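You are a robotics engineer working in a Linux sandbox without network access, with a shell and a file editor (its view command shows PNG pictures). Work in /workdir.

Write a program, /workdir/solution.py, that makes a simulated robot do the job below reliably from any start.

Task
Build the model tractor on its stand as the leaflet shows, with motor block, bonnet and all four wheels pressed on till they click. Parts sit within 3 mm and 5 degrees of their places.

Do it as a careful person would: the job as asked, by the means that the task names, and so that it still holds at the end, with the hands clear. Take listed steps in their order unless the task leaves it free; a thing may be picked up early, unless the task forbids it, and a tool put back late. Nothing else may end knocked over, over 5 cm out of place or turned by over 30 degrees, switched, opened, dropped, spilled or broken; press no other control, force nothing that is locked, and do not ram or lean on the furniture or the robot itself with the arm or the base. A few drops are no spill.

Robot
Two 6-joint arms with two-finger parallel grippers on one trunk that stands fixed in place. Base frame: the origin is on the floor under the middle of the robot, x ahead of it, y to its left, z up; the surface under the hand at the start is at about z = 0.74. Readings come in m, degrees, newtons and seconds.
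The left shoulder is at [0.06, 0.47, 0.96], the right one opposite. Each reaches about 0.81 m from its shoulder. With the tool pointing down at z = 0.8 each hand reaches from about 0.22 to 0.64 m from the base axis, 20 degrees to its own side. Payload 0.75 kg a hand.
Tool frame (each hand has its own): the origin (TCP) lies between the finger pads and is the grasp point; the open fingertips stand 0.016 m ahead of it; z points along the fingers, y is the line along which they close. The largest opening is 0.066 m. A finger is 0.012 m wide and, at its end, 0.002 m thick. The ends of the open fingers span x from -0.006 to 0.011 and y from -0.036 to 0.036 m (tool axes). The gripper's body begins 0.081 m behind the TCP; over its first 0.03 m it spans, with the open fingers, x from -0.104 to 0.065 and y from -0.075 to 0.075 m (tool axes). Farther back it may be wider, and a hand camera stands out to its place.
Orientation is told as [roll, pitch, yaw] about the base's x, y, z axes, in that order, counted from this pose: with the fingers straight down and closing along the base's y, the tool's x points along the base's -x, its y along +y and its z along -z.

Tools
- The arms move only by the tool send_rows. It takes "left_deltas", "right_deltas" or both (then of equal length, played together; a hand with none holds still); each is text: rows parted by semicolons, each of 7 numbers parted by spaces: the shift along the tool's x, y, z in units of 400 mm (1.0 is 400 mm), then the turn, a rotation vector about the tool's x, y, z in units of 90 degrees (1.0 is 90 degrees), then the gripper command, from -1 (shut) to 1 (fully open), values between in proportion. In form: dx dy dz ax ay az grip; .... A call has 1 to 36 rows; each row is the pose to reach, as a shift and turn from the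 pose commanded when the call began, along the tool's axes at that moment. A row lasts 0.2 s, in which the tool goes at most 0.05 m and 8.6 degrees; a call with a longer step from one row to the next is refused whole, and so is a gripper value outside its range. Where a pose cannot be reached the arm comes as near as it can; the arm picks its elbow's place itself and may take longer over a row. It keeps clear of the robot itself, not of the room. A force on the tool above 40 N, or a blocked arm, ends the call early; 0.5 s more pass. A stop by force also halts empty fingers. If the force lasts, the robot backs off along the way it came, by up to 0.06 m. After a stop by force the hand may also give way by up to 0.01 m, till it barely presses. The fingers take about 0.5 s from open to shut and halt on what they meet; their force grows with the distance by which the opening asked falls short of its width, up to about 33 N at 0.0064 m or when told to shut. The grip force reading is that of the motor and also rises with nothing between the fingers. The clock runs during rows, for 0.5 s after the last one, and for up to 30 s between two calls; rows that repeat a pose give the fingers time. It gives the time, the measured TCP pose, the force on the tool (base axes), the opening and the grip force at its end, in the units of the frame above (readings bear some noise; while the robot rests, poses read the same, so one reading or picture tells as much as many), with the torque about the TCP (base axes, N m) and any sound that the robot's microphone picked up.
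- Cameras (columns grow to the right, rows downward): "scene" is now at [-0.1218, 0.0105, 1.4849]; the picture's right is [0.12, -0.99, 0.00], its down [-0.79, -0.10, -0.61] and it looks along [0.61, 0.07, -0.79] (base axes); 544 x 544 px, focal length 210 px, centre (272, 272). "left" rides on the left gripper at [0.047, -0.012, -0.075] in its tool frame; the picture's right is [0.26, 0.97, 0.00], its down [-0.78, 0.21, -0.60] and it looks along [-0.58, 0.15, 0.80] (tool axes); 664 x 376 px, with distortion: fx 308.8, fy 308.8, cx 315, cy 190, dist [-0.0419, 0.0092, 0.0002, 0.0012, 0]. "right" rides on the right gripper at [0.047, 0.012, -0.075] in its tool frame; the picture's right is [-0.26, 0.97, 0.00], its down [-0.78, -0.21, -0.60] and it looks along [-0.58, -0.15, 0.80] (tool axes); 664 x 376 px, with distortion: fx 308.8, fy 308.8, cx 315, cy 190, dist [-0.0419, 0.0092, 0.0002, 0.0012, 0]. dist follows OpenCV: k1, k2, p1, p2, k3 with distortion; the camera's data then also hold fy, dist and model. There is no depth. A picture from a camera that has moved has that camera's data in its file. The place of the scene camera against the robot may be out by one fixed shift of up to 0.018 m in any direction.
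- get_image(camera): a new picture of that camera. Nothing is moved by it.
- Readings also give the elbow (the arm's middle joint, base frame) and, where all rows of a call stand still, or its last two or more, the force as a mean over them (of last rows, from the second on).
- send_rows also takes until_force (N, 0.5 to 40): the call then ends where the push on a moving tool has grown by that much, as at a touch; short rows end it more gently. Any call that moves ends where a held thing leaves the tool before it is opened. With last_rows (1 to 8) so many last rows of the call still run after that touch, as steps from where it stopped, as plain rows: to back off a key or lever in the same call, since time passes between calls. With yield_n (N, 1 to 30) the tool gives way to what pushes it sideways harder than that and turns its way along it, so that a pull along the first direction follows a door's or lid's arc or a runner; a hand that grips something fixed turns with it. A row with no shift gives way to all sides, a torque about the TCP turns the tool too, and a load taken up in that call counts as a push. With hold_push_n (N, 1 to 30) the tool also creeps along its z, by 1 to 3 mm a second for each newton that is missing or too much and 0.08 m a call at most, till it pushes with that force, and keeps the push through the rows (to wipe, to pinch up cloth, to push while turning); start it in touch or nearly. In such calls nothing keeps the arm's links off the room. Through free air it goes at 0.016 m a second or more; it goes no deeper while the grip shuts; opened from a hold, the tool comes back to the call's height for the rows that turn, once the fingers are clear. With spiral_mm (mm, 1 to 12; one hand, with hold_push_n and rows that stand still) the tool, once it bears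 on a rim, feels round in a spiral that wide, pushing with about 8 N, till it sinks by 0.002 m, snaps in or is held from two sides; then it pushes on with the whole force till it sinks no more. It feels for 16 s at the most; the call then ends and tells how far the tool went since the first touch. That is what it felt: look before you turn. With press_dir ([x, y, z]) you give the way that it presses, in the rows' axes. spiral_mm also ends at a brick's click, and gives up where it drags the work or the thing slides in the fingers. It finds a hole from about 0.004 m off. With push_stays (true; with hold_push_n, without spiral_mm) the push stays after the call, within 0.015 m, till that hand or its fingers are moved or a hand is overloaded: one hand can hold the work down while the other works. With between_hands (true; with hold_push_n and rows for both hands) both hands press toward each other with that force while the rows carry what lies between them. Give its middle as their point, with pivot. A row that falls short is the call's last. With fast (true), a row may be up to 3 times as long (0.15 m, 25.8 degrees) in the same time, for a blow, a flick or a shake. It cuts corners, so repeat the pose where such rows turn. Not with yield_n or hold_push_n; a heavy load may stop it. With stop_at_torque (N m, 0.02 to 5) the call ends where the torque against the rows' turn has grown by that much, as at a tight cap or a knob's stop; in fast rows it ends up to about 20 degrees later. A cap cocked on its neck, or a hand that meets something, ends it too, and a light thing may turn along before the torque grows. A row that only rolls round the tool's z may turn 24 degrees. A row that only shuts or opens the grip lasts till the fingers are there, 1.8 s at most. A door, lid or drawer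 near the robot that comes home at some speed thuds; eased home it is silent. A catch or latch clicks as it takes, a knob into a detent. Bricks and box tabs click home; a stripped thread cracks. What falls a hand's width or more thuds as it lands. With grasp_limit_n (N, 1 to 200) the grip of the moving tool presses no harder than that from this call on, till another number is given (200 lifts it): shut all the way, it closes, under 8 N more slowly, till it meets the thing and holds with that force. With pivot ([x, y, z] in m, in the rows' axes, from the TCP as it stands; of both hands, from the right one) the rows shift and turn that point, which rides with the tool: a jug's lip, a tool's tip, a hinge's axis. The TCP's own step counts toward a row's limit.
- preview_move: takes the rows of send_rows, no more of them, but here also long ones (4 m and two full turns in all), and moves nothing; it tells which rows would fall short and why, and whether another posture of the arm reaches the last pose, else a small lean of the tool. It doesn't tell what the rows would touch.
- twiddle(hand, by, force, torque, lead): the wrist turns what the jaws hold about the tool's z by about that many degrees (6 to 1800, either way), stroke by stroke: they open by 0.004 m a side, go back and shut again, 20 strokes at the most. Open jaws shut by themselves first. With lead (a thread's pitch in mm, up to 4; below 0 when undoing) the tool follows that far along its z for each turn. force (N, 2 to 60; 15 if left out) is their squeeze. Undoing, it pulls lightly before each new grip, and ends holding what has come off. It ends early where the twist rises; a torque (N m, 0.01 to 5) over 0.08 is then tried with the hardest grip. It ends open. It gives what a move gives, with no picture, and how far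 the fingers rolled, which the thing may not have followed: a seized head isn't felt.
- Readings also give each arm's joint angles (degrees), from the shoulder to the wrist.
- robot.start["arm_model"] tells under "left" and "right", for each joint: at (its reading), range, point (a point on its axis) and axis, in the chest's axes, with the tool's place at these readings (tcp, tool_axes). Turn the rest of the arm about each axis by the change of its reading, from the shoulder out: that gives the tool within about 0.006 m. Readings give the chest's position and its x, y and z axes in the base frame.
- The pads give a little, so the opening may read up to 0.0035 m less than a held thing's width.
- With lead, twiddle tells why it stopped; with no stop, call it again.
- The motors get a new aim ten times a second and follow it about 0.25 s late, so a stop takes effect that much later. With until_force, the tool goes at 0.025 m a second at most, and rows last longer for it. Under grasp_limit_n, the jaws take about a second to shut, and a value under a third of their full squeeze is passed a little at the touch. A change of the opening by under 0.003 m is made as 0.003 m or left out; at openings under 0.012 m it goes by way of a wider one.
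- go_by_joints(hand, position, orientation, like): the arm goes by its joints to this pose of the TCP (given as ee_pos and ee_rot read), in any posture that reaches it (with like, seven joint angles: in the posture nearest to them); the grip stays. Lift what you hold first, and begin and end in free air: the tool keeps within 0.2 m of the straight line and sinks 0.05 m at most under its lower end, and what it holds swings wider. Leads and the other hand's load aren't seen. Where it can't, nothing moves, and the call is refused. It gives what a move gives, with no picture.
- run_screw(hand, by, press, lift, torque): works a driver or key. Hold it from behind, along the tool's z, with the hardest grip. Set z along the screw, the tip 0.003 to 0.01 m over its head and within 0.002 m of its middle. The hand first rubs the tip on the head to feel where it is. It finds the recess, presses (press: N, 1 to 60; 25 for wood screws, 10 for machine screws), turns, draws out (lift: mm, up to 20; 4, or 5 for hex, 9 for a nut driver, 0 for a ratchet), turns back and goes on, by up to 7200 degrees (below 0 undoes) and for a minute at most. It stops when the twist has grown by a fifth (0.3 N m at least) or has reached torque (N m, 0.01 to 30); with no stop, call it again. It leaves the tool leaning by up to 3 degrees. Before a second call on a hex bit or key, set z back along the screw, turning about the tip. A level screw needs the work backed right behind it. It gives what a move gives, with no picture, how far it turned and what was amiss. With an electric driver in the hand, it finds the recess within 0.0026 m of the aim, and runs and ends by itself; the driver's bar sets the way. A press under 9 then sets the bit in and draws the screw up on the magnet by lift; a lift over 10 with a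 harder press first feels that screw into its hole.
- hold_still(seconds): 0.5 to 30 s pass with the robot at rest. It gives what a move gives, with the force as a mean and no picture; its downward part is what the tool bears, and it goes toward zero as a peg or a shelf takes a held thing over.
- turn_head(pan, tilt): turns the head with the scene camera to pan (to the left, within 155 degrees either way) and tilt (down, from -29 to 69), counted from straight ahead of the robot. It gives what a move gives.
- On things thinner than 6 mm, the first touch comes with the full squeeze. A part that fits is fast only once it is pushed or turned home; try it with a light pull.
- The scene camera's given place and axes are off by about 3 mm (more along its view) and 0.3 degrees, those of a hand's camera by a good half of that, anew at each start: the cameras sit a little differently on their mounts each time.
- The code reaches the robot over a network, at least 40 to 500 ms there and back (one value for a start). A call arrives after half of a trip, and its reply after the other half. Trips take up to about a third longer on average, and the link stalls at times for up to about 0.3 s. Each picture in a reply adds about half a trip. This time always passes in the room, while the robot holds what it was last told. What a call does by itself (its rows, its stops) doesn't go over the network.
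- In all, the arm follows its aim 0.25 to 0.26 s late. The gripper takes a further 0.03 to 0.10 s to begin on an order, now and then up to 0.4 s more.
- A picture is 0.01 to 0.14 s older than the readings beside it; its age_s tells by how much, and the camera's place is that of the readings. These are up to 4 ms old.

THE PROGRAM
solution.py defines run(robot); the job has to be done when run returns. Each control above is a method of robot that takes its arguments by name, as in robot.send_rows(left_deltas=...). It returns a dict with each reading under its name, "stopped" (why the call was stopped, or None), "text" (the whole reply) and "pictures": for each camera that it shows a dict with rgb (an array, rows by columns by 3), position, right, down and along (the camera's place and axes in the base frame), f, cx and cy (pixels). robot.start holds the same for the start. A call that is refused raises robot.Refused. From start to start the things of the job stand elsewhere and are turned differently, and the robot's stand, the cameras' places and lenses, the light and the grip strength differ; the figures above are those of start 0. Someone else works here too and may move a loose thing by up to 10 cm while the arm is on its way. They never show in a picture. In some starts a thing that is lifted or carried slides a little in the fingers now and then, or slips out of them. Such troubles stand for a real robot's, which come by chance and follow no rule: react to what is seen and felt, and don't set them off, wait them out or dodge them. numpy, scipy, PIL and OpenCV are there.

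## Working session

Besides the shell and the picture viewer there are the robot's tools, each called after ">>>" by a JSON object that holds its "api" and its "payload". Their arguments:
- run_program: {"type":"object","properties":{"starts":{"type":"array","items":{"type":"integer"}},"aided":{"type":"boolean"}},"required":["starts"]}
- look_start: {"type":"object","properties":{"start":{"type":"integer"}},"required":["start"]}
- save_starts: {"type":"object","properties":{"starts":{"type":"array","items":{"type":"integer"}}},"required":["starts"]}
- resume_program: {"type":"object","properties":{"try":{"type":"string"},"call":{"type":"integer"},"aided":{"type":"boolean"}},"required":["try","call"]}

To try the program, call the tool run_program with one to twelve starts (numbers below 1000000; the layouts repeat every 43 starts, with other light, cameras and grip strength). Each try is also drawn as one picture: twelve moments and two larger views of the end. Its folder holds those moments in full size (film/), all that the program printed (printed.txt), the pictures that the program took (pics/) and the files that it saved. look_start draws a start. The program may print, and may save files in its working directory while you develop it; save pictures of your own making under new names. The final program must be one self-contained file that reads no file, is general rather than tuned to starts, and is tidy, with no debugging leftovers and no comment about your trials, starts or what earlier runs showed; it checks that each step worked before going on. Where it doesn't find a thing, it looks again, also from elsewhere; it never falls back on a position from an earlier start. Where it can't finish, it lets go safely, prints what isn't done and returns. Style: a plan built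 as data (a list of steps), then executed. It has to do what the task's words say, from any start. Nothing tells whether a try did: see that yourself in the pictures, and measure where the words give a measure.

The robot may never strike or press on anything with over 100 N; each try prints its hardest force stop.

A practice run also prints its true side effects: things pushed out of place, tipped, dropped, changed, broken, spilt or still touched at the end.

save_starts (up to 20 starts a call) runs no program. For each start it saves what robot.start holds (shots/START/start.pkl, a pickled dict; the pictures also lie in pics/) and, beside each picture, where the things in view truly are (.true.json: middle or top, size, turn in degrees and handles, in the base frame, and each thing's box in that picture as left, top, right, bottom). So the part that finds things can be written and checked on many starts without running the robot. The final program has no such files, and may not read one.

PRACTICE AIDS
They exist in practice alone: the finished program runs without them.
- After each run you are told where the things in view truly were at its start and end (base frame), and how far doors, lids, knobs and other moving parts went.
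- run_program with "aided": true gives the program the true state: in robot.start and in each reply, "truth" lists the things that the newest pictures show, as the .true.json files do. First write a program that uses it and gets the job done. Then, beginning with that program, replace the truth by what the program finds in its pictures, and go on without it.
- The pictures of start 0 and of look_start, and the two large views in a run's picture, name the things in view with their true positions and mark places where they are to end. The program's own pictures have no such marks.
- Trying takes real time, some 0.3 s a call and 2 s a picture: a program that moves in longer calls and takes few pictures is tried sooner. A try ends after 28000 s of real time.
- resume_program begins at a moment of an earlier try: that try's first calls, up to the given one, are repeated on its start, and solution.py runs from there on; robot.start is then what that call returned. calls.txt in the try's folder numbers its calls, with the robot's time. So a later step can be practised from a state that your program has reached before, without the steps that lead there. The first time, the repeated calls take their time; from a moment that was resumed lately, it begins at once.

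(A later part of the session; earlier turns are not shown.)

```bash
cd /workdir; cat src/g_space.py src/h_search.py src/h_ways.py
```

```text
# ---------------------------------------------------------------- free space

DOWN = pose(np.diag([-1.0, 1, -1]))
CELL = 3.0
CELLS = np.dstack(np.meshgrid(np.arange(160, 760, CELL), np.arange(-540, 540, CELL), indexing='ij'))


def cell_of(points):
    index = np.clip(np.rint((points[..., :2] - CELLS[0, 0]) / CELL), 0, np.array(CELLS.shape[:2]) - 1).astype(int)
    return index[..., 0], index[..., 1]


def pointing(azimuth, lean=0.0, roll=0.0):
    """The tool's turn: down, leaning toward the azimuth, then rolled about its own z."""
    return turn(Z, azimuth) @ turn(Y, -lean) @ DOWN @ turn(Z, roll)


def bearing(arm, point):
    return np.degrees(np.arctan2(*(point - arm.shoulder)[1::-1]))


class Space:
    """What a hand and its load must keep clear of: a cloud of points, a height for each cell and a far limit."""

    def __init__(self, clouds, floor, far):
        self.points, self.floor, self.far = np.vstack([np.zeros((0, 3))] + clouds), floor, far

    def room(self, model, where):
        """How far the model is from touching anything, up to 15 mm."""
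        corners = apply(where, model.corners)
        low, high = corners.min(0) - 15, corners.max(0) + 15
        near = self.points[((self.points > low) & (self.points < high)).all(1)]
        beyond = np.maximum(self.far - corners[:, 0] + 0.58 * (corners[:, 2] - TABLE), corners[:, 2] - 1080)
        return min(model.distance(apply(inverse(where), near)).min(initial=15), beyond.min(),
                   (corners[:, 2] - self.floor[cell_of(corners)]).min())

    def route(self, arm, goal, bodies):
        """Joint angles that lead to the goal, and by how much that way falls short of being roomy. If need be the
        hand backs out, rises over the things and comes in along its fingers. bodies: (model, pose in the tool)."""
        def room(tool):
            return min(self.room(model, tool @ offset) for model, offset in bodies)

        def raised(tool, height):
            inward = unit((arm.shoulder - tool[:3, 3]) * [1, 1, 0])
            options = (moved(tool, Z * max(0, height - tool[2, 3]) + inward * mm) for mm in (0, 20, 45, 80))
            return next(filter(arm.reaches, options), tool)

        @lru_cache(maxsize=None)
        def shortfall(a, b):
            worst = 0.0
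            for joints in np.linspace(a, b, 2 + int(abs(np.subtract(b, a)).max() / 0.045))[1:]:
                tool = arm.tool(joints)
                wanted = min(12, *(end - 1 + 0.1 * apart(tool, at)[0] for end, at in zip(rooms, ends)))
                free = room(tool)
                if free < min(wanted - 2, 3):
                    return np.inf
                worst = max(worst, wanted - free)
            return worst

        ends = start, _ = arm.pose, goal
        rooms, ways = [room(end) for end in ends], []
        exits = [[end, *filter(arm.reaches, (end @ shift(z=-35), end @ shift(z=-90)))] for end in ends]
        for out, back in itertools.product(*exits):
            low, high = sorted((out[2, 3], back[2, 3]))
            for height in (low, max(high, low + 40), 910, 960, 1010, 1060):
                tools = [start, out, raised(out, height), raised(back, height), back, goal]
                tools = [start] + [b for a, b in zip(tools, tools[1:]) if not np.allclose(a, b)]
                length = sum(apart(a, b)[0] + 30 for a, b in zip(tools, tools[1:]))
                ways.append((length, [tuple(arm.angles(tool)) for tool in tools]))
        best = None, np.inf
        for _, corners in sorted(ways):
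            worst = 0.0
            for leg in zip(corners, corners[1:]):
                worst = worst if worst >= best[1] else max(worst, shortfall(*leg))
            if worst < best[1]:
                best = list(np.array(corners[1:] or corners)), worst
            if worst < 1:
                break
        return best


# ---------------------------------------------------------------- finding the parts


def from_above(picture, height):
    """The pixel of each cell of the table at this height, and which cells the picture shows."""
    points = apply(inverse(picture.pose), np.dstack([CELLS, np.full(CELLS.shape[:2], height)]))
    pixels = picture.project(points)
    distance = np.linalg.norm(points, axis=2)
    shown = picture.shows(pixels, distance + 150) & (points[..., 2] > 0.6 * distance) & (distance < 450)
    shown &= picture.pose[2, 3] - height > 0.5 * distance
    return np.where(shown[..., None], pixels, 0).astype(np.float32), shown


def blurred(image, sigma):
    return cv2.GaussianBlur(image.astype(np.float32), (0, 0), sigma)


def corner_strength(picture):
    """High where sharp edges of several directions lie close together, as on a part and not on a shadow or a rim."""
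    field = edge_field(np.log(picture.rgb + 40), 0.2) * cv2.erode(np.isinf(picture.blocked).astype(np.float32), np.ones((7, 7)))[..., None]
    strength = np.linalg.norm(field, axis=2)
    return blurred(strength ** 2, 9) - np.linalg.norm(blurred(field * strength[..., None], 9), axis=2)


class Ground:
    """The table from above: where it is bare, where the boards lie, and where a part may be set down."""

    def __init__(self):
        self.seen, self.bare, self.wood, self.plain = np.zeros((4, *CELLS.shape[:2]), np.float32)

    def add(self, picture):
        pixels, shown = from_above(picture, (TABLE + BOARD) / 2)
        tones = picture.tones(picture.sample(pixels))
        bare, wood = (likeness(cv2.blur(tones, (2, 2)), COLOUR_NAMES.index(name)) > 0.12 for name in ('table', 'wood'))
        even = abs(tones[..., 0] - cv2.medianBlur(tones[..., 0], 5)) < 0.1
        for tally, cells in ((self.seen, True), (self.bare, bare), (self.wood, wood), (self.plain, (bare | wood) & even)):
            tally += shown & cells

    def clear(self, cells):
        """Notes that these cells are bare."""
        self.seen[cells] = self.bare[cells] = self.plain[cells] = 1

    def most(self, tally, share=0.5):
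        return (tally > share * self.seen).astype(np.uint8)

    @property
    def front(self):
        """The x of the table's near edge."""
        share = (self.bare + self.wood).sum(1) / (self.seen.sum(1) + 30)
        return CELLS[np.argmax(np.convolve(share > 0.5, np.ones(5))[4:] == 5), 0, 0] + CELL

    @property
    def boards(self):
        """The cells that the boards cover, with their rims."""
        wood = cv2.morphologyEx(self.most(self.wood), cv2.MORPH_OPEN, np.ones((7, 7)))
        outlines = cv2.findContours(wood, cv2.RETR_EXTERNAL, cv2.CHAIN_APPROX_SIMPLE)[0]
        boards = np.zeros_like(wood)
        for outline in sorted(outlines, key=cv2.contourArea)[-2:]:
            cv2.fillConvexPoly(boards, np.rint(cv2.boxPoints(cv2.minAreaRect(outline))).astype(np.int32), 1)
        return cv2.dilate(boards, None) > 0

    def heights(self):
        """How low a hand may go over each cell. It stays high over the far corners, which are no part of the job."""
        boards = self.boards
        across = CELLS[0, boards.any(0), 1]
        outside = (CELLS[..., 1] > across.max(initial=300) + 20) | (CELLS[..., 1] < across.min(initial=-300) - 60)
        return np.where(outside & (CELLS[..., 0] > self.front + 255), TABLE + 100, np.where(boards, BOARD, TABLE))

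    def level_room(self):
        """For each cell, how far the plain ground of one height reaches round it."""
        plain = self.most(self.plain, 0.6) & (CELLS[..., 0] > self.front) & (self.heights() < TABLE + 50)
        boards = self.boards
        levels = (~boards, cv2.erode(boards.astype(np.uint8), np.ones((7, 7))))
        return sum(cv2.distanceTransform(plain & level, cv2.DIST_L2, 5) for level in levels) * CELL


def candidates(pictures, kind, front, count):
    """Places on the table where a small thing with the colours of this kind shows in all views, the likeliest first."""
    colour, corners, seen = np.zeros((3, *CELLS.shape[:2]), np.float32)
    for picture in pictures:
        pixels, shown = from_above(picture, BOARD + kind.showing)
        shown &= CELLS[..., 0] > front
        colour[shown] += colour_evidence(picture.tones(picture.sample(pixels)[shown]))[:, kind.model.main_colour].clip(0)
        if kind.model.main_colour == CREAM:
            colour += 10 * (cv2.remap(picture.relief, pixels, None, cv2.INTER_LINEAR) - 0.1).clip(0) * shown
        corners += np.sqrt(cv2.remap(corner_strength(picture), pixels, None, cv2.INTER_LINEAR).clip(0)) * shown
        seen += shown
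    colour, corners = (blurred(tally / (seen + 0.3), 2.5) for tally in (colour, corners))
    colour, corners = ((tally - blurred(tally, 12)).clip(0) for tally in (colour, corners))
    strength = corners * (colour + 0.05) * np.interp(CELLS[..., 0], front + np.array([370, 440]), (1, 0))
    peaks = np.argwhere((strength == cv2.dilate(strength, np.ones((15, 15)))) & (strength > 1e-4))
    return [np.r_[CELLS[tuple(peak)], BOARD + 8] for peak in sorted(peaks, key=lambda peak: -strength[tuple(peak)])[:count]]


def best_views(pictures, point, reach, count):
    """The pictures that show most of a ball round the point, from nearest."""
    ball = point + reach * unit(np.array(list(itertools.product((-1, 0, 1), (-1, 0, 1), (0, 1))), float))

    def worth(picture):
        seen = apply(inverse(picture.pose), ball)
        distance = np.linalg.norm(point - picture.pose[:3, 3])
        return (picture.shows(picture.project(seen), distance + 150) & (seen[:, 2] > 0)).mean() ** 3 * 250 / distance

    return [picture for picture in sorted(pictures, key=worth)[::-1][:count] if worth(picture) > 0.08]


def socket_evidence(picture, kind, where):
    """From -1 to 1: whether the sockets that should face the camera show as dark spots, not as nothing or as grooves."""
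    facing = -unit(apply(inverse(where), picture.pose[:3, 3]))[2]
    if facing < 0.3 or not kind.sockets:
        return 0.0
    slips = np.array(list(itertools.product((-2, -1, 0, 1, 2), (-2, -1, 0, 1, 2), [0])))
    middles = slips[:, None] + np.array(kind.sockets)
    patches = middles[:, :, None, None] + np.vstack([0 * X, circle(4.6, 4)])[:, None] + circle(1.2, 8)
    rgb = picture.sample(picture.pixels_of(apply(where, patches.reshape(-1, 8, 3))))
    middle, *around = np.log(np.median(rgb.mean(2), axis=1) + 10).reshape(patches.shape[:3]).T
    contrast = (np.percentile(around, 10, axis=0) - middle).mean(0).max()
    return min(1, 4 * facing - 1) * np.clip(contrast / 0.07 - 1, -1, 1)


@dataclass
class Sighting:
    """A pose that may explain some pictures, and the share of its edges that they show."""
    score: float
    pose: np.ndarray
    support: float = 0.0

    @property
    def clarity(self):
        return self.score * self.support


def ranked(sightings):
    return sorted(sightings, key=lambda sighting: -sighting.score)


class Search:
    """Seeks how a part of one kind lies near a point, in the two pictures that show that place best."""

    def __init__(self, pictures, kind, point):
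        self.kind, self.model, self.point = kind, kind.model, point
        self.pictures = best_views(pictures, point, self.model.reach, 2)
        self.windows = [Window(picture, apply(inverse(picture.pose), point), 1.3 * self.model.reach + 25,
                               max(1.4, self.model.reach / 15)) for picture in self.pictures]

    def slid(self, where):
        """Slides a pose to its best place in each picture, and puts it where those lines of sight meet."""
        middle = apply(where, self.model.middle)
        lowest = apply(where, self.model.extremes)[:, 2].min()
        weight, pull, scores = np.outer(Z, Z) * 0.08, Z * 0.08 * (middle[2] - lowest + BOARD - 4), []
        for picture, window in zip(self.pictures, self.windows):
            score, in_camera = window.match(self.model, inverse(picture.pose) @ where)
            sight = picture.pose[:3, :3] @ unit(apply(in_camera, self.model.middle))
            across = np.eye(3) - np.outer(sight, sight)
            weight, pull, scores = weight + across, pull + across @ picture.pose[:3, 3], scores + [score]
        return Sighting(np.mean(scores), moved(where, np.linalg.solve(weight, pull) - middle))

    def climbed(self, sighting):
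        sighting = self.slid(sighting.pose)
        for degrees, axis in itertools.product((18, 11, 6), np.eye(3)):
            middle = shift(*apply(sighting.pose, self.model.middle))
            turned = [middle @ turn(axis, side * degrees) @ inverse(middle) @ sighting.pose for side in SIDES]
            sighting = ranked([sighting, *map(self.slid, turned)])[0]
        return sighting

    def polished(self, where):
        """Fits a pose to the edges, and tells how well it then explains the pictures."""
        model, (main, *rest) = self.model, self.pictures
        loose, slack = (adjoint(shift(*model.middle)) @ spread(*by) @ adjoint(shift(*model.middle)).T for by in ((5, 12), (1, 1)))
        where = main.pose @ fit_edges(main, model, inverse(main.pose) @ where, loose, (8, 6, 5, 4, 3), more_pictures=rest).in_camera
        fits = [fit_edges(picture, model, inverse(picture.pose) @ where, slack, (3, 2)) for picture in self.pictures]
        scores = [Window(picture, apply(fit.in_camera, model.middle), model.reach + 5, max(0.8, model.reach / 30))
                  .match(model, fit.in_camera, slide=False)[0] for picture, fit in zip(self.pictures, fits)]
        support = sum(fit.support * fit.edges for fit in fits) / max(1, sum(fit.edges for fit in fits))
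        sockets = sum(socket_evidence(picture, self.kind, picture.pose @ fit.in_camera) for picture, fit in zip(self.pictures, fits))
        upright = 1.1 if where[2, 2] > 0.85 and self.kind not in WHEELS else 1.0
        sunk = max(0, TABLE - 5 - apply(where, model.extremes)[:, 2].min())
        return Sighting(np.mean(scores) * (0.3 + support) * upright * (1 + 0.2 * sockets) / (1 + (sunk / 12) ** 2), where, support)

    def guesses(self, count):
        """The best few of the poses in which the part can rest, turned all ways, and the best upright one."""
        turns = [turn(Z, yaw) @ lying for lying, _ in self.kind.rests for yaw in range(0, 360, 20)] if self.pictures else []
        tries = ranked(self.slid(self.kind.standing(turned, *self.point[:2], BOARD)) for turned in self.kind.unlike(turns, 10))
        distinct = self.kind.unlike([guess.pose for guess in tries], 35)[:count]
        distinct += [guess.pose for guess in tries if guess.pose[2, 2] > 0.85 and self.kind not in WHEELS][:1]
        return [guess for guess in tries if any(guess.pose is where for where in distinct)]

    def refined(self, guesses):
        climbs = ranked(map(self.climbed, guesses))
        return ranked(self.polished(guess.pose) for guess in climbs[:3] + guesses)[0]

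    def right_way_round(self, sighting):
        """Compares all the ways in which the part could fill much the same space. The best comes first."""
        for _ in range(3):
            ways = ranked([sighting] + [self.polished(sighting.pose @ flip) for flip in self.kind.flips])
            if ways[0].score < 1.05 * sighting.score:
                break
            sighting = ways[0]
        distinct = self.kind.unlike([way.pose for way in ways], 30)
        return [way for way in ways if any(way.pose is where for where in distinct)]


# ---------------------------------------------------------------- choosing how to take a part to its place

REGRASP, LEEWAY = 45.0, 1.8
SKEWS = [(shift(*FINGERTIP) @ turn(X, degrees) @ shift(*-FINGERTIP), 5 * abs(degrees)) for degrees in (0, 12, -12)]


def strain(arm, tools, upright=0.006):
    """What is to be said against each of these tool poses; infinite where the arm cannot work there."""
    lean = np.degrees(np.arccos(np.clip(-tools[..., 2, 2], -1, 1)))
    spare = np.min([arm.spare(near) for near in (tools, tools @ shift(z=-30), shift(z=30) @ tools)], axis=0)
    return np.where((spare > 0) & (lean < 76), upright * lean ** 2 + np.interp(spare, (0, 8, 20), (30, 6, 0)), np.inf)


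@dataclass
class Hold:
    """An arm's tool pose on a part that stands at some pose."""
    cost: float
    arm: Arm = None
    where: np.ndarray = None
    tool: np.ndarray = None
    grasp: Grasp = None


NO_HOLD = Hold(np.inf)


class Planner:
    """Finds the cheapest chain of grasps, with stops on the table between them if need be. It works on a graph whose
    nodes are the goal, each arm with each grasp, and the stops. The links between grasps and stops are at first costed
    with only the table in the way, and are checked against the things around when a chain is to use them."""

    def __init__(self, arms, kind, goal, stops, space, shunned):
        """goal: the pose at which the part is to end. stops: gives (pose, cost) for places to set it down."""
        self.arms, self.kind, self.goal, self.space, self.find_stops = arms, kind, goal, space, stops
        self.rooms, self.checked, self.stops = {}, set(), None
        self.holders = list(itertools.product(arms, kind.grasps))
        self.costs = np.array([grasp.cost + sum(max(0, 30 - 0.6 * apart(grasp.tool, bad.tool)[1]) for bad in shunned)
                               for _, grasp in self.holders])
        self.finish = np.array([self.to_goal(arm, grasp).cost for arm, grasp in self.holders])
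        self.onward = self.finish

    def hold(self, arm, where, grasp, fitting=False, leeway=0.0, skew=np.eye(4)):
        """The best way to have this grasp on the part at this pose. What was planned with a margin is later
        allowed some leeway. Fingers that come askew turn the part square as they close."""
        wheres = where @ self.kind.likenesses
        tools = wheres @ grasp.tool @ skew
        costs = strain(arm, tools, 0.03 if fitting else 0.006)
        hand = hand_model(min(WIDEST, grasp.width + (4 if fitting else 8)))
        for index in np.argsort(costs)[:min(6, (costs < 150).sum())]:
            tool, room = tools[index], 15.0
            for near in (tool, tool @ shift(z=-22), moved(tool, where[:3, 2] * 14 if fitting else Z * 14)):
                room = room if room < 0.5 - leeway else min(room, self.room(hand, near))
            if room >= 0.5 - leeway:
                return Hold(costs[index] + 5 * max(0, 4 - room), arm, wheres[index], tool, grasp)
        return NO_HOLD

    def room(self, hand, tool):
        key = hand, tool.tobytes()
        if key not in self.rooms:
            self.rooms[key] = self.space.room(hand, tool)
        return self.rooms[key]

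    def to_goal(self, arm, grasp, leeway=0.0):
        return self.hold(arm, self.goal, grasp, True, leeway) if grasp.builds else NO_HOLD

    def rough(self, where, leeway=0.0, skew=np.eye(4)):
        """For each arm with each grasp, the cost at this pose with only the table in the way."""
        usable = self.kind.clearances(tuple(where[2, :3].round(3))) > 1.5 - leeway
        likeness, grasp = np.nonzero(usable)
        tools = (where @ self.kind.likenesses)[likeness] @ self.kind.tools[grasp] @ skew
        costs = np.full((len(self.arms), *usable.shape), np.inf)
        costs[:, usable] = [strain(arm, tools) for arm in self.arms]
        return costs.min(1).ravel()

    def link_stops(self):
        """Builds the graph; its links lead away from the goal, which is the last node."""
        if self.stops is not None:
            return
        stops = list(self.find_stops())
        self.stops = np.reshape([where for where, _ in stops], (-1, 4, 4))
        puts = np.reshape([self.rough(where) for where in self.stops], (-1, len(self.holders))) + 1
        picks = puts + self.costs + REGRASP + np.array([cost for _, cost in stops])[:, None]
        links = np.zeros((len(self.holders) + len(stops) + 1,) * 2, np.float32)
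        held, resting = slice(len(self.holders)), slice(len(self.holders), -1)
        links[-1, held], links[held, resting], links[resting, held] = self.finish + 1, picks.T, puts
        self.links = csr_matrix(np.where(np.isfinite(links), links, 0))
        self.reckon()

    def reckon(self):
        self.onward, self.next = dijkstra(self.links, indices=self.links.shape[0] - 1, return_predecessors=True)

    def proven(self, node):
        """Checks the cheapest chain from this node. False if it has turned out dearer than reckoned."""
        dearer = False
        while self.stops is not None and self.next[node] < len(self.next) - 1 and len(self.checked) < 2500:
            holder, stop = sorted((node, self.next[node]))
            if (holder, stop) not in self.checked:
                self.checked.add((holder, stop))
                arm, grasp = self.holders[holder]
                more = self.hold(arm, self.stops[stop - len(self.holders)], grasp).cost + 1 - self.links[stop, holder]
                if more > 3:
                    self.links[stop, holder] += more
                    self.links[holder, stop] += more
                    dearer = True
            node = self.next[node]
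        if dearer:
            self.reckon()
        return not dearer

    def cheapest(self, bounds, nodes, find_hold):
        """The best of some first moves, each with a lower bound of its cost and the node to which it leads."""
        holds = {}
        while np.isfinite(totals := bounds + self.onward[nodes]).any():
            index = totals.argmin()
            if index not in holds:
                holds[index], bounds[index] = find_hold(index)
            elif self.proven(nodes[index]):
                return replace(holds[index], cost=totals[index])
        return NO_HOLD

    def first_pick(self, where):
        def find_hold(index):
            (skew, cost), (arm, grasp) = SKEWS[index // len(self.holders)], self.holders[nodes[index]]
            hold = self.hold(arm, where, grasp, leeway=LEEWAY, skew=skew)
            return hold, hold.cost + cost + self.costs[nodes[index]]

        bounds = np.concatenate([self.rough(where, LEEWAY, skew) + cost + self.costs for skew, cost in SKEWS])
        nodes = np.arange(len(bounds)) % len(self.holders)
        return self.cheapest(bounds, nodes, find_hold)

    def pick(self, where):
        """How best to take the part from this pose."""
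        direct = self.first_pick(where)
        if direct.cost < 1.4 * REGRASP:
            return direct
        self.link_stops()
        return self.first_pick(where)

    def stop(self, arm, grasp):
        """Where best to set down a part that is held by this grasp."""
        def find_hold(index):
            hold = self.hold(arm, self.stops[index], grasp, leeway=1.5 * LEEWAY)
            return hold, hold.cost

        self.link_stops()
        bounds = strain(arm, self.stops[:, None] @ self.kind.likenesses @ grasp.tool).min(1)
        return self.cheapest(bounds, len(self.holders) + np.arange(len(self.stops)), find_hold)
```

```bash
cd /workdir; cat src/c1_models.py; cat dev/hooks.py dev/hooks2.py dev/x8.py dev/lg.sh; ls runs 2>/dev/null | tail -20; ls
```

```text
# ---------------------------------------------------------------- the kit
# The tractor's axes: x to its front, y to its left, z up from the table under the middle of the stand.
# Each part has its origin on its socket face and goes on along its own -z.

SIDES = (1, -1)


def slab(x0, x1, half_width, z0, z1, colour, radius=0.0):
    return box(x0, x1, -half_width, half_width, z0, z1, colour, radius)


def socket(x, y, radius=2.7):
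    return spot((x, y, 0), -Z, radius, 'black', 10)


def tube(points, radius, colour):
    return [rod(a, b, radius, colour) for a, b in zip(points, points[1:])]


def chassis():
    solids = [slab(-105.0, 105.0, 62.0, 0, 8.0, 'blue', 0.4), slab(-9, 75.9, 12.9, 52.8, 66.0, 'frame', 1),
              slab(73, 96.5, 12.0, 48.6, 56.0, 'frame', 0.8), slab(-93.3, -8.7, 15.2, 52.1, 80.2, 'frame', 2.8),
              slab(-105.4, -93, 4.8, 56.0, 59.0, 'black', 0.5), slab(54.3, 62.3, 33.0, 44.0, 52.0, 'frame', 0.8),
              peg(5.0, 0, 66), peg(41.0, 0, 66, 4.0), peg(-54.6, 0, 80), peg(-66.6, 0, 80)]
    for x in (-61.0, 26.0):
        solids += [lathe((x, 0, 8), Z, [(0, 11.3), (4.8, 6.0)], 'steel', 20), rod((x, 0, 12), (x, 0, 53), 5.8, 'steel')]
    for side in SIDES:
        out = side * Y
        solids += [box(-75.0, -47.0, side * 13, side * 34.7, 74.3, 80.2, 'frame', 0.8),
                   box(-32.8, -8.4, side * 15, side * 32.5, 57.5, 59.9, 'black', 0.4),
                   lathe((-61, 0, 66), out, [(15, 10.7), (35.0, 8.0)], 'frame', 18),
                   lathe((-61, 0, 66), out, [(35, 6.0), (37.6, 6.0)], 'steel', 18),
                   lathe((58.3, 0, 48), out, [(32, 5.9), (35.0, 5.9)], 'steel', 18),
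                   peg(-61, side * 38.0, 66, 3, 16.5, out), peg(58.3, side * 36.0, 48, 3, 9.6, out)]
        solids += [peg(x, side * y, z) for x, y, z in ((64.3, 7.1, 66), (87.7, 6.6, 56), (-20.0, 6.8, 80),
                                                       (-86.3, 9.1, 80), (-69.1, 27.3, 80), (-53.0, 27.3, 80))]
    return solids


def motor():
    solids = [slab(-28.8, 28.8, 11.9, 0, 22.0, 'grey', 1.2), slab(-26.6, 26.6, 9.7, 20, 30.0, 'grey', 1.2),
              peg(15.0, 0, 30, 3.0), peg(-15.0, 0, 30, 2.0), socket(18, 0, 4.1), socket(-18, 0),
              rod((-20.8, 11.8, 19.1), (20.8, 11.8, 19.1), 2.1, 'copper'),
              rod((-23.7, 11.2, 7.0), (-8.0, 11.2, 7.0), 3.0, 'black'), rod((15.9, 11.3, 3.1), (15.9, 11.3, 12.4), 2.7, 'cream')]
    return solids + [rod((x, 11.8, 19), (x, 11.8, 25.2), 1.5, 'copper') for x in np.linspace(-19.3, 19.3, 4)]


def grille():
    solids = [slab(-7.7, 7.7, 15.0, 0, 30.0, 'cream', 1.2), slab(7.5, 8.6, 11.8, 3.2, 27.2, 'bars')]
    for side in SIDES:
        solids += [lathe((0, side * 18.2, 21.0), X, [(2.2, 0.7), (5.4, 3.3), (8.1, 3.6)], 'black'),
                   spot((8.1, side * 18.2, 21.0), X, 3.0, 'cream'), socket(0, side * 7.1)]
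    return solids


COLUMN = shift(-4.9, 0, 30) @ turn(Y, -24.2) @ shift(z=6.1)


def dash():
    column = [lathe((0, 0, 0), Z, [(-8, 4.1), (0, 4.1)], 'black'), peg(0, 0, 0)]
    return [slab(-9.9, 9.9, 14.9, 0, 30.0, 'teal', 1.8), slab(-10.3, -9.9, 11.9, 17.2, 26.8, 'bars'),
            lathe((4.6, -8.7, 30), Z, [(0, 2.0), (1.6, 2.0)], 'steel'), socket(0, 6.8), socket(0, -6.8),
            *(solid.at(COLUMN) for solid in column)]


def bonnet():
    def section(x, half_width, height, radius):
        shoulder = [(x, half_width - radius + radius * np.cos(t), height - radius + radius * np.sin(t))
                    for t in np.radians([0, 30, 60, 90])]
        half = [(x, half_width, 0)] + shoulder
        return half + [(x, -y, z) for x, y, z in half[::-1]]

    sections = [section(-40.5, 16.0, 14.0, 5.6), section(34.0, 16.0, 14.0, 5.6), section(37.3, 15.5, 13.2, 5.6),
                section(39.7, 14.2, 11.0, 4.5), section(40.5, 12.4, 8.0, 2.8)]
    stripes = [box(-36.0, 32.0, side * 15.9, side * 16.4, 3.0, 5.5, 'cream') for side in SIDES]
    return [Solid(np.array(sections, float), 'teal'), peg(-15.8, -4.8, 14), peg(18.7, 4.8, 14),
            socket(5.6, 0, 3.2), socket(-24.4, 0, 2.2), *stripes]


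def wheel(radius, width, rim, bevel):
    tread = [(0, radius - bevel), (bevel, radius), (width - bevel, radius), (width, radius - bevel)]
    return [lathe((0, 0, 0), Z, tread, 'black', 36), spot((0, 0, 0), -Z, rim, 'cream', 28),
            spot((0, 0, width), Z, rim, 'cream', 28), spot((0, 0, -0.2), -Z, 3.1, 'black')]


def rear_wheel():
    return wheel(41.8, 21.0, 27.0, 4.0)


def front_wheel():
    return wheel(23.9, 13.0, 15.5, 2.6)


def ballast():
    plates = [box(-8.9, 8.9, y - 2.3, y + 2.3, 1.2, 17.8, 'yellow', 0.6) for y in np.linspace(-14.7, 14.7, 6)]
    return plates + [slab(-8.2, 8.2, 16, 0, 16.2, 'yellow'), slab(-8.9, 8.9, 17, 0, 1.6, 'yellow', 0.4), socket(0, 6.6), socket(0, -6.6)]


def seat():
    back = slab(-2.5, 2.5, 13.8, 0, 17.0, 'brown', 1.9).at(shift(-12.3, 0, 18.0) @ turn(Y, -2.6))
    return [slab(-11.4, 11.4, 7.9, 0, 12.5, 'black', 0.8), slab(-13.1, 13.2, 15.0, 12.5, 18.6, 'brown', 2.5), back]


def mudguard():
    outer, inner = ([(r * np.sin(t), r * np.cos(t) - 13.8) for t in np.radians(np.linspace(-35.5, 35.5, 9))]
                    for r in (48.2, 46.6))
    roof = [prism([inner[i], outer[i], outer[i + 1], inner[i + 1]], 7.1, 24.6, 'teal') for i in range(8)]
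    return [box(-13.9, 13.9, -7.1, 7.1, 0, 14.6, 'teal', 1), prism(inner + [(12.5, 0), (-12.5, 0)], 7.1, 8.9, 'teal'),
            lathe((0, 15.7, 34.4), Z, [(0, 1.9), (1.6, 1.9)], 'orange'), socket(8, 2.8), socket(-8, 2.8), *roof]


def roll_bar():
    half = [(16.1, 10), (16.1, 34.0), (21.6, 46.5), (21.6, 70.8), (19.8, 75.2), (15.4, 77.0)]
    points = [(0, y, z) for y, z in half] + [(0, -y, z) for y, z in half[::-1]]
    return [slab(-5.0, 5.0, 19.1, 0, 10.8, 'black', 0.6), *tube(points, 2.8, 'black')]


def steering_wheel():
    rim = [(14.7 * np.cos(t), 14.7 * np.sin(t), 15.4) for t in np.linspace(0, 2 * np.pi, 19)]
    return [lathe((0, 0, 0), Z, [(0, 4.9), (11.7, 4.9)], 'black', 16), *tube(rim, 1.5, 'black')]


def air_cleaner():
    return [lathe((0, 0, 0), Z, [(0, 5.8), (15.2, 5.8)], 'red', 18), socket(0, 0),
            lathe((0, 0, 0), Z, [(15.1, 7.9), (20.4, 7.9), (21.4, 5.5), (22.0, 2)], 'red', 18)]


def exhaust():
    return [lathe((0, 0, 0), Z, [(0, 6.1), (27.4, 6.1), (30.9, 2.5)], 'pipe', 16),
            lathe((0, 0, 0), Z, [(30.9, 2.5), (47.6, 2.5)], 'pipe'), socket(0, 0)]


def fingers(gap):
    """Both fingers in the tool's axes."""
    tip, middle, root = ([(x0, inner, z), (x1, inner, z), (x1, outer, z), (x0, outer, z)] for z, x0, x1, inner, outer in
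                         ((16.4, -2.0, 8.0, 0, 1.7), (-30, -18.5, 17.6, 4.5, 21.3), (-70, -33.0, 26.1, 8.3, 34.5)))
    finger = [Solid(np.array([tip, middle]), 'black'), Solid(np.array([middle, root]), 'black'),
              lathe((15.2, 6, -53.2), Y, [(0, 13.3), (18.9, 13.3)], 'black', 16)]
    return [solid.at(np.diag([1, side, 1, 1]) @ shift(y=gap / 2)) for side in SIDES for solid in finger]


def hand(gap):
    """Fingers, rail, camera, motor housing and wrist."""
    return fingers(gap) + [slab(-36, 36, 78, -135, -70, 'black'), slab(25, 68, 28, -92, -60, 'black'),
                           slab(-108, -30, 35, -160, -81, 'black'), slab(-38, 38, 38, -240, -130, 'black')]


# ================================================================ dev hooks
import builtins, pickle, time, os, sys, traceback, copy, glob
np.set_printoptions(precision=2, suppress=True, linewidth=170)
LOG = dict(calls=[], pics=[], fits=[], marks=[], base=0)
_out = open('dev.txt', 'w', buffering=1)
def ncall(): return LOG['base'] + len(LOG['calls'])
def say(*a):
    builtins.print('%4.0f #%d' % (LOG.get('t', 0), ncall()), *[np.round(x, 2) if isinstance(x, float) else x for x in a], file=_out)
class Proxy:
    def __init__(s, r): s.r = r; s.start = r.start; s.Refused = r.Refused; s.truth = {}; s.all_truth = []
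    def __getattr__(s, name):
        def call(**kw):
            rep = getattr(s.r, name)(**kw)
            LOG['calls'].append((name, kw, {k: v for k, v in rep.items() if k != 'pictures'}))
            LOG['t'] = rep.get('time_s', LOG.get('t', 0))
            if name != 'get_image': LOG['last'] = LOG['calls'][-1][2]
            if rep.get('truth') is not None: s.truth = rep['truth']; s.all_truth += list(s.truth)
            extra = [l for l in rep['text'].split('\n') if l.strip() and not l.startswith(('left_', 'right_', 'left joints', 'right joints', 'chest', 'time_s', 'head pan', 'stops so far'))]
            if extra and name != 'get_image': say('   >>', ' | '.join(extra)[:400])
            if name == 'get_image': LOG['pics'].append(dict(pic={k: v for k, v in rep['pictures'][kw['camera']].items() if k != 'rgb'}, cam=kw['camera'], truth=rep.get('truth'), call=ncall(), fits=[]))
            return rep
        return call
_develop = Rig.develop
def develop(self, arm, picture):
    _develop(self, arm, picture)
    if LOG['pics']: LOG['pics'][-1].update(pose=picture.pose, white=picture.white, gap=arm.gap, mount=arm.camera.local, read=arm.read, tool=arm.pose, other=(self.other(arm).pose, self.other(arm).gap))
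    picture.number = len(LOG['pics']) - 1
    return picture
Rig.develop = develop
_absorb = Belief.absorb
def absorb(self, viewer, frame, fit):
    exp, cov, _ = self.relation(viewer, frame); name = frame.kind.name if hasattr(frame, 'kind') else 'fingers'
    c = shift(*frame.model.middle) if hasattr(frame, 'model') else np.eye(4)
    d = untwist(inverse(exp @ c) @ fit.in_camera @ c)
    _absorb(self, viewer, frame, fit)
    if not fit.edges: return
    LOG['pics'][-1]['fits'].append((name, fit.in_camera, fit.support)); LOG['pics'][-1]['pose2'] = viewer.pose
    say('  saw', viewer.parent.name[0], name, fit.support, fit.edges, d[:3].round(1), np.degrees(d[3:]).round(1))
Belief.absorb = absorb
class Pk(pickle.Pickler):
    def persistent_id(s, o):
        if isinstance(o, Proxy): return 'robot'
        if isinstance(o, type) and globals().get(o.__name__) is o and o.__module__ == Rig.__module__: return o.__name__
        if isinstance(o, Kind): return next(k for k, v in globals().items() if v is o)
def checkpoint(state, tag):
    Pk(open(f'ck_{ncall()}.pkl', 'wb')).dump(state); say('CHECKPOINT', tag, ncall())
def restore(robot, run, call):
    class U(pickle.Unpickler):
        def persistent_load(s, k): return robot if k == 'robot' else globals()[k]
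    LOG['base'] = call
    return U(open(f'/workdir/runs/{run}/ck_{call}.pkl', 'rb')).load()
def guarded(fn):
    def run(robot):
        t = time.time(); c = time.process_time()
        try: fn(Proxy(robot))
        except Exception: say(traceback.format_exc()); builtins.print('EXC', traceback.format_exc()[-80:])
        finally:
            pickle.dump(LOG, open('log.pkl', 'wb')); say('real', time.time() - t, 'cpu', time.process_time() - c)
    return run
NAMES={'grey motor block':MOTOR,'radiator grille':GRILLE,'dash and fuel tank':DASH,'teal bonnet':BONNET,'rear tractor wheel':REAR_WHEEL,'front tractor wheel':FRONT_WHEEL,'front ballast':BALLAST,'brown tractor seat':SEAT,'mudguard':MUDGUARD,'roll bar':ROLL_BAR,'steering wheel':STEERING_WHEEL,'air cleaner':AIR_CLEANER,'exhaust stack':EXHAUST,'tractor chassis on its stand':CHASSIS}
def brief(x):
    if isinstance(x,Thing): return f'{x.kind.name}@{x.middle.round()} tilt{angle(x.pose[:3,2],Z):.0f} yaw{heading(x.pose):.0f}'
    if isinstance(x,Arm): return x.name
    if isinstance(x,Hold): return f'Hold({x.cost:.0f} {x.arm.name} w{x.grasp.width} tcp{x.tool[:3,3].round()} z{x.tool[:3,2].round(2)} x{x.tool[:3,0].round(1)} inpart z{(inverse(x.where)@x.tool)[:3,2].round(1)} y{(inverse(x.where)@x.tool)[:3,1].round(1)} p{(inverse(x.where)@x.tool)[:3,3].round()})' if x.arm else 'NOHOLD'
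    if isinstance(x,(bool,np.bool_,float,int,str)): return str(x)
    if isinstance(x,tuple): return ','.join(map(brief,x))
    return ''
def truth_near(robot,thing):
    ts=[t for t in robot.truth if NAMES.get(t['name']) is thing.kind]
    if not ts: return ''
    t=min(ts,key=lambda t:np.linalg.norm(np.array(t['centre'])*1000-thing.middle))
    return f"TRUE{(np.array(t['centre'])*1000-thing.middle).round()} tilt{t.get('tilt')} yaw{wrap(t.get('yaw',0)-90):.0f}"
def traced(cls,name):
    f=getattr(cls,name)
    def g(self,*a,**k):
        t=time.process_time()
        r=f(self,*a,**k)
        say('<',name,brief(r),*[brief(x)+(' '+truth_near(self.rig.robot,x) if name in('inspect','sits') else '') for x in a if isinstance(x,Thing)],'cpu%.1f'%(time.process_time()-t)); return r
    setattr(cls,name,g)
for n in('pick','put','inspect','survey','sits','refind_chassis'): traced(Builder,n)
for n in('pick','stop'): traced(Planner,n)
def offs(f):
    o=f.offset; return f'{o[:3,3].round(1)} r{np.degrees(log_rot(o)).round(1)}'
def traced_f(name):
    f=getattr(Fitting,name)
    def g(self,*a,**k):
        r=f(self,*a,**k); rep=LOG['last']
        say('   f.'+name,*a,*k,brief(r),offs(self),'F',np.round(rep[self.arm.name+'_ft_force']),'CLICK' if self.clicked else ''); return r
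    setattr(Fitting,name,g)
for n in('watch','witness','push','engage','slide_on','press_home'): traced_f(n)
_bp=Fitting.brace_poses
def brace_poses(self):
    for i,t in enumerate(_bp(self)):
        if i%5==0: say('   brace',apply(inverse(self.bench.chassis.pose)@t,FINGERTIP).round(),t[:3,2].round(2))
        yield t
Fitting.brace_poses=brace_poses
_route=Bench.route
def route(self,arm,goal):
    t=time.process_time(); p,s=_route(self,arm,goal); t=time.process_time()-t
    if s>1 or t>3: say('   route',arm.name,goal[:3,3].round(),'legs',None if p is None else len(p),'short',float(s),'cpu %.1f'%t)
    return p,s
Bench.route=route
_travel=Bench.travel
def travel(self,arm,goal):
    try: _travel(self,arm,goal)
    finally: LOG['marks'].append(('travel',ncall(),arm.name,(arm.pose-goal)[:3,3]))
Bench.travel=travel
_fco=Fitting.carry_out
def fco(self):
    say('  FITTING',self.part.kind.name,self.arm.name,'z',self.tool_at(0)[:3,2].round(2),'x',self.tool_at(0)[:3,0].round(1)); return _fco(self)
Fitting.carry_out=fco
_creep=Bench.creep
def creep(self,arm,goal):
    _creep(self,arm,goal); say('     creep',(apply(arm.pose,FINGERTIP)-apply(goal,FINGERTIP)).round(1),'%.1f'%apart(arm.pose,goal)[1])
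Bench.creep=creep
_measure=Bench.measure
def measure(self,arm,picture,thing,*a,**k):
    before=inverse(arm.camera.pose)@thing.pose
    r=_measure(self,arm,picture,thing,*a,**k)
    LOG['pics'][picture.number].setdefault('tried',[]).append((thing.kind.name,before,inverse(arm.camera.pose)@thing.pose,r,[(p.kind.name,p.place) for p in self.parts if p.place is not None] if thing is self.chassis else []))
    if not r: say('  NOT SEEN',arm.name,thing.kind.name)
    return r
Bench.measure=measure
_rwr=Search.right_way_round
def rwr(self,s):
    ways=_rwr(self,s); say('   ways',*['%.0f/%.2f'%(w.score,w.support) for w in ways[:4]]); return ways
Search.right_way_round=rwr
_grip=Rig.grip
def grip(self,arm,o): _grip(self,arm,o); say('     grip',o,'gap',arm.gap,LOG['last'][arm.name+'_finger_force'])
Rig.grip=grip
_sg=Builder.stand_goal
def sg(self): g=_sg(self); say('stand',self.chassis.pose[:3,3],heading(self.chassis.pose),'->',g[:3,3],'front',self.ground.front); return g
Builder.stand_goal=sg
def print(*a): say('TROUBLE' if ':' in a[0] else '',*a)
_sightings=Builder.sightings
def sightings(self,part,pictures,near=None):
    t=time.process_time(); r=_sightings(self,part,pictures,near)
    say('< sightings',part.kind.name,*['%s %.0f/%.2f'%(apply(x.pose,part.model.middle).round(),x.score,x.support) for x in r[:3]],'cpu%.1f'%(time.process_time()-t)); return r
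Builder.sightings=sightings
def quick_sightings(self,part,pictures,near=None):
    taken=[p.middle for p in self.parts if p.found and p is not part and p.place is None]
    pts=[np.array(t['centre'])*1000 for t in self.rig.robot.all_truth[::-1] if NAMES.get(t['name']) is part.kind]
    pts=[p for p in pts if all(np.linalg.norm(p-q)>25 for q in taken) and p[2]<797]
    if not pts or near is not None: return sightings(self,part,pictures,near)
    search=Search(pictures,part.kind,pts[0])
    return [search.refined(search.guesses(2))] if search.pictures else []
class TimeUp(Exception): pass
CAP=2600
_note=Rig.note
def note(self,reply):
    if reply.get('time_s',0)>CAP: raise TimeUp()
    return _note(self,reply)
Rig.note=note
def dev_run(robot,b=None,first=0,last=99,most=2):
    b=b or Builder(robot,[s.details[0] for s in PLAN if s.action is Builder.fit]); bad=[]
    try:
        for i,step in list(enumerate(PLAN))[first:last]:
            say('=====',i,step.name)
            if step.action is Builder.check_all and bad: break
            if not b.carry_out(step):
                bad.append(step.name); say('FAILED',step.name)
                if i<3 or len(bad)>=most: break
            checkpoint(b,str(i))
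        b.withdraw()
    except TimeUp: bad.append('TIME UP')
    say('END',bad); builtins.print('END',bad)
_fr=Bench.feel_round
def feel_round(self,arm,way,point):
    t=LOG['t']; p=apply(arm.pose,point); _fr(self,arm,way,point); say('   feel_round went',(apply(arm.pose,point)-p).round(1),'press',unit(arm.point_motion(point)[0]@arm.sag(way,point)).round(2),'dt %.0f'%(LOG['t']-t))
Bench.feel_round=feel_round
_ct=Rig.command_together
def ct(self,orders,*a):
    r=_ct(self,orders,*a); rep=LOG['last']
    say('   together',*[f"{apply(x.pose,FINGERTIP).round(1)} F{np.round(rep[x.name+'_ft_force'])}" for x in orders],'clicks',self.clicks); return r
Rig.command_together=ct
_bo=Squeeze.bearing_on
def bo(self,arm,wheel):
    t=time.process_time(); r=_bo(self,arm,wheel)
    say('   bearing',arm.name,wheel.place[:3,3],'%.0f'%r[0],None if r[1] is None else (r[1][:3,2].round(2),r[1][:3,0].round(1)),'cpu%.1f'%(time.process_time()-t)); return r
Squeeze.bearing_on=bo
ATTEMPTS=4
CAP=2900
run=guarded(dev_run)
#!/bin/bash
# lg.sh RUN a b [grep -v pattern]: log lines for calls a..b
awk -v a=$2 -v b=$3 '{n=substr($2,2)+0; if ($2 ~ /^#/ && n>=a && n<=b) print}' /workdir/runs/$1/dev.txt | grep -vE "${4:- saw |creep|grip|CHECKP}" | sed -E 's/^ *[0-9]+ //; s/  +/ /g; s/\[ /[/g; s/ \]/]/g; s/([0-9])\.([] ])/\1\2/g; s/ cpu[0-9.]+//' | cut -c1-${5:-210}
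016_start2
016_start26
016_start3
016_start33
016_start5
016_start7
016_start8
016_start9
017_start44
017_start49
017_start53
017_start54
017_start56
017_start58
017_start60
017_start61
017_start64
017_start67
017_start73
017_start82
dev
pics
runs
shots
solution.py
src
src_v1
src_v2
src_v3
src_v4
src_v5
src_v6
src_v7
start0
v
```

```bash
cd /workdir; for s in 44 49 53 54 56 58 60 61 64 67 73 82; do echo "== $s"; grep -E "TROUBLE|FAILED|END|real" runs/017_start$s/dev.txt | cut -c1-140; done
```

```text
== 44
 377 #165 TROUBLE fit the grille: the fingers did not get round the grille
1298 #544 TROUBLE fit the left mudguard: the mudguard slipped out of the fingers
1344 #561 TROUBLE fit the left mudguard: the mudguard slipped out of the fingers
1634 #679 TROUBLE fit the right mudguard: the mudguard does not go on
1839 #757 TROUBLE fit the right mudguard: the mudguard does not go on
2055 #832 TROUBLE fit the right mudguard: the mudguard does not go on
2249 #900 TROUBLE fit the right mudguard: the mudguard slipped out of the fingers
2271 #909 FAILED fit the right mudguard
2416 #973 TROUBLE fit the roll bar: the roll bar does not sit on its place
2460 #995 TROUBLE fit the roll bar: there is no way to take the roll bar
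2492 #1005 TROUBLE fit the roll bar: there is no way to take the roll bar
2525 #1015 TROUBLE fit the roll bar: there is no way to take the roll bar
2547 #1021 FAILED fit the roll bar
2553 #1022 END ['fit the right mudguard', 'fit the roll bar']
2553 #1022 real 5664.09 cpu 702.85
== 49
 390 #169 TROUBLE fit the grille: the grille is no longer where it was
 441 #185 TROUBLE fit the grille: the grille is no longer where it was
 461 #194 TROUBLE fit the grille: there is no way to take the grille
 509 #206 TROUBLE fit the grille: there is no way to take the grille
 524 #209 FAILED fit the grille
1150 #449 TROUBLE fit the left front wheel: the front wheel slipped out of the fingers
1494 #579 TROUBLE press the front wheels home: not both wheels have clicked
1554 #608 TROUBLE press the front wheels home: not both wheels have clicked
2033 #830 TROUBLE fit the steering wheel: the steering wheel does not go on
2174 #894 TROUBLE fit the steering wheel: the steering wheel does not go on
2309 #958 TROUBLE fit the steering wheel: the steering wheel does not go on
2441 #1022 TROUBLE fit the steering wheel: the steering wheel does not go on
2454 #1027 FAILED fit the steering wheel
2461 #1028 END ['fit the grille', 'fit the steering wheel']
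2461 #1028 real 5283.29 cpu 703.4
== 53
1634 #649 TROUBLE fit the exhaust: there is no way to take the exhaust
1670 #659 TROUBLE fit the exhaust: there is no way to take the exhaust
1709 #669 TROUBLE fit the exhaust: there is no way to take the exhaust
1741 #679 TROUBLE fit the exhaust: there is no way to take the exhaust
1752 #681 FAILED fit the exhaust
1759 #682 END ['fit the exhaust']
1759 #682 real 3781.61 cpu 486.06
== 54
 390 #163 TROUBLE fit the grille: the grille is no longer where it was
 414 #173 TROUBLE fit the grille: there is no way to take the grille
 468 #185 TROUBLE fit the grille: the grille is no longer where it was
 506 #199 TROUBLE fit the grille: there is no way to take the grille
 515 #201 FAILED fit the grille
1378 #535 TROUBLE fit the ballast: the ballast does not go on
2372 #964 END ['fit the grille']
2372 #964 real 4977.06 cpu 684.25
== 56
1229 #495 TROUBLE press the front wheels home: not both wheels have clicked
1294 #524 TROUBLE press the front wheels home: not both wheels have clicked
1696 #692 TROUBLE fit the right mudguard: the mudguard does not go on
2164 #882 END []
2164 #882 real 4545.92 cpu 542.16
== 58
1298 #502 TROUBLE press the front wheels home: not both wheels have clicked
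1367 #535 TROUBLE press the front wheels home: not both wheels have clicked
1435 #567 TROUBLE press the front wheels home: not both wheels have clicked
1503 #599 TROUBLE press the front wheels home: not both wheels have clicked
1513 #603 FAILED press the front wheels home
1729 #674 TROUBLE fit the ballast: the ballast does not go on
2101 #822 TROUBLE fit the ballast: the ballast could not be brought into a usable grip
2791 #1136 END ['press the front wheels home']
2791 #1136 real 5801.5 cpu 708.84
== 60
 609 #248 TROUBLE fit the bonnet: the bonnet is no longer where it was
 846 #334 TROUBLE fit the bonnet: the bonnet does not go on
1983 #778 TROUBLE fit the exhaust: the fingers did not close on the exhaust as they should
2048 #802 TROUBLE fit the exhaust: the fingers did not close on the exhaust as they should
2097 #821 TROUBLE fit the exhaust: the fingers did not close on the exhaust as they should
2142 #836 TROUBLE fit the exhaust: there is no way to take the exhaust
2168 #843 FAILED fit the exhaust
2175 #844 END ['fit the exhaust']
2175 #844 real 4480.46 cpu 559.85
== 61
 482 #212 TROUBLE fit the dash: the dash slipped out of the fingers
1200 #526 TROUBLE press the front wheels home: not both wheels have clicked
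1785 #819 TROUBLE fit the exhaust: the exhaust does not go on
1925 #877 END []
1925 #877 real 4145.13 cpu 512.4
== 64
 389 #162 TROUBLE fit the grille: the fingers did not close on the grille as they should
 565 #230 TROUBLE fit the grille: the grille is not to be seen
 662 #267 TROUBLE fit the grille: the grille is no longer where it was
 840 #336 TROUBLE fit the grille: the grille is not to be seen
 846 #339 FAILED fit the grille
2150 #838 TROUBLE fit the exhaust: the exhaust is no longer where it was
2197 #858 TROUBLE fit the exhaust: the fingers did not close on the exhaust as they should
2235 #871 TROUBLE fit the exhaust: the exhaust is no longer where it was
2306 #903 TROUBLE fit the exhaust: the fingers did not close on the exhaust as they should
2312 #906 FAILED fit the exhaust
2317 #907 END ['fit the grille', 'fit the exhaust']
2317 #907 real 5013.53 cpu 846.52
== 67
 333 #146 TROUBLE fit the grille: the grille is no longer where it was
 398 #168 TROUBLE fit the grille: the fingers did not get round the grille
 450 #186 TROUBLE fit the grille: the grille is no longer where it was
 489 #199 TROUBLE fit the grille: there is no way to take the grille
 501 #202 FAILED fit the grille
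 775 #312 TROUBLE fit the right rear wheel: the hand was held up on its way
1205 #478 TROUBLE press the front wheels home: not both wheels have clicked
1818 #757 END ['fit the grille']
1818 #757 real 3870.96 cpu 504.09
== 73
 487 #211 TROUBLE fit the motor block: the motor block does not go on
 590 #254 TROUBLE fit the grille: the grille is no longer where it was
 770 #326 TROUBLE fit the grille: there is no way to take the grille
2346 #1014 END []
2346 #1014 real 5082.21 cpu 838.65
== 82
 191 #88 TROUBLE fit the motor block: the motor block slipped out of the fingers
 295 #129 TROUBLE fit the motor block: the motor block slipped out of the fingers
 443 #184 TROUBLE fit the grille: the grille is no longer where it was
 514 #208 TROUBLE fit the grille: there is no way to take the grille
 553 #218 TROUBLE fit the grille: there is no way to take the grille
 606 #236 TROUBLE fit the grille: the fingers did not close on the grille as they should
 611 #239 FAILED fit the grille
1235 #486 TROUBLE press the front wheels home: the hands cannot reach both hubs
1248 #490 TROUBLE press the front wheels home: the hands cannot reach both hubs
1252 #492 TROUBLE press the front wheels home: the hands cannot reach both hubs
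1257 #494 TROUBLE press the front wheels home: the hands cannot reach both hubs
1262 #496 FAILED press the front wheels home
1268 #497 END ['fit the grille', 'press the front wheels home']
1268 #497 real 3023.54 cpu 442.79
```

```bash
cd /workdir; dev/lg.sh 017_start58 474 580 ' saw |creep|grip|CHECKP|route|bearing' 200 | head -90
```

```text
#474 < sits True front wheel@[415 -60 788] tilt91 yaw-180 TRUE[-5 3 0] tilt91 yaw-90
#474 ===== 11 press the front wheels home
#487 together [425.8 41.4 781.3] F[-4 12 4] [419.2 -71.1 782.1] F[-7 -11 3] clicks 4
#488 together [426.2 41 781.4] F[-4 12 3] [419.2 -71 782] F[-4 -14 3] clicks 4
#489 together [425.9 40.3 782.1] F[0 13 2] [419.2 -70.9 782.3] F[-3 -17 3] clicks 4
#490 >> heard: snap
#490 together [426 39.9 782.4] F[-3 18 2] [419.7 -69.7 783.2] F[-2 -18 3] clicks 5
#491 together [427.2 39.4 783.3] F[-2 21 3] [420.1 -69.7 783.3] F[-2 -22 2] clicks 5
#492 together [427.2 39.2 783.7] F[-4 24 2] [420.2 -69.7 783.4] F[-3 -25 4] clicks 5
#493 >> stopped in row 6 (left hand): the arm was blocked (hand on something outside); the commanded pose is now the measured one
#493 together [427.2 39.6 783.2] F[-1 2 -0] [420.6 -69.7 783.5] F[-1 0 1] clicks 5
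#494 together [434.7 45.3 782.7] F[1 -1 -2] [426 -75.2 782.2] F[4 2 -3] clicks 5
#502 < refind_chassis
#502 TROUBLE press the front wheels home: not both wheels have clicked
#506 < refind_chassis
#519 together [420.6 40.2 781] F[-2 9 2] [418.7 -70.2 782] F[-0 -7 3] clicks 5
#520 together [421.8 40 781.3] F[-4 13 3] [418.9 -70.2 781.9] F[-2 -11 2] clicks 5
#521 together [422.7 39.7 781.9] F[-2 16 3] [418.5 -70.2 781.7] F[0 -13 2] clicks 5
#522 together [422.8 39.6 782.4] F[-4 19 2] [418.5 -70.2 781.7] F[-1 -17 2] clicks 5
#523 together [422.6 39.5 782.7] F[-5 23 3] [418.6 -70.1 781.8] F[-5 -23 2] clicks 5
#524 together [423.1 39.5 782.8] F[-3 25 1] [418.8 -70.1 781.9] F[0 -22 1] clicks 5
#525 together [424.3 39.3 783.4] F[-1 27 2] [418.6 -70.2 782] F[0 -25 1] clicks 5
#526 >> stopped in row 3 (left hand): the arm was blocked (hand on something outside); the commanded pose is now the measured one
#526 together [424 39.8 782.9] F[-1 1 1] [419.3 -70.1 781.8] F[0 -1 -0] clicks 5
#527 together [429.8 45.6 782] F[-1 0 -2] [424.8 -76.2 780.5] F[4 3 -4] clicks 5
#535 < refind_chassis
#535 TROUBLE press the front wheels home: not both wheels have clicked
#539 < refind_chassis
#552 together [420.7 40.1 782.2] F[-5 11 3] [419.2 -70.4 781.6] F[-5 -10 2] clicks 5
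#553 together [421.5 40 782.3] F[-2 12 2] [420 -70.1 782] F[-3 -12 2] clicks 5
#554 together [421.6 39.8 782.6] F[-5 17 4] [420.2 -70.1 782.1] F[-4 -16 1] clicks 5
#555 together [422.1 39.7 782.7] F[-6 21 3] [420.1 -70.1 782.3] F[-0 -19 2] clicks 5
#556 together [423.9 39.7 783.6] F[-2 21 2] [419.8 -70 782.2] F[-5 -22 2] clicks 5
#557 together [424 39.7 783.6] F[0 23 1] [419.8 -69.9 782.4] F[-4 -28 2] clicks 5
#558 >> stopped in row 6 (left hand): the arm was blocked (hand on something outside); the commanded pose is now the measured one
#558 together [425.4 39.9 784.2] F[-1 2 -0] [421.2 -70.4 782.8] F[2 0 0] clicks 5
#559 together [430.3 43.5 784.2] F[1 -1 -2] [427.4 -76.2 780.4] F[1 1 -3] clicks 5
#567 < refind_chassis
#567 TROUBLE press the front wheels home: not both wheels have clicked
#571 < refind_chassis
```

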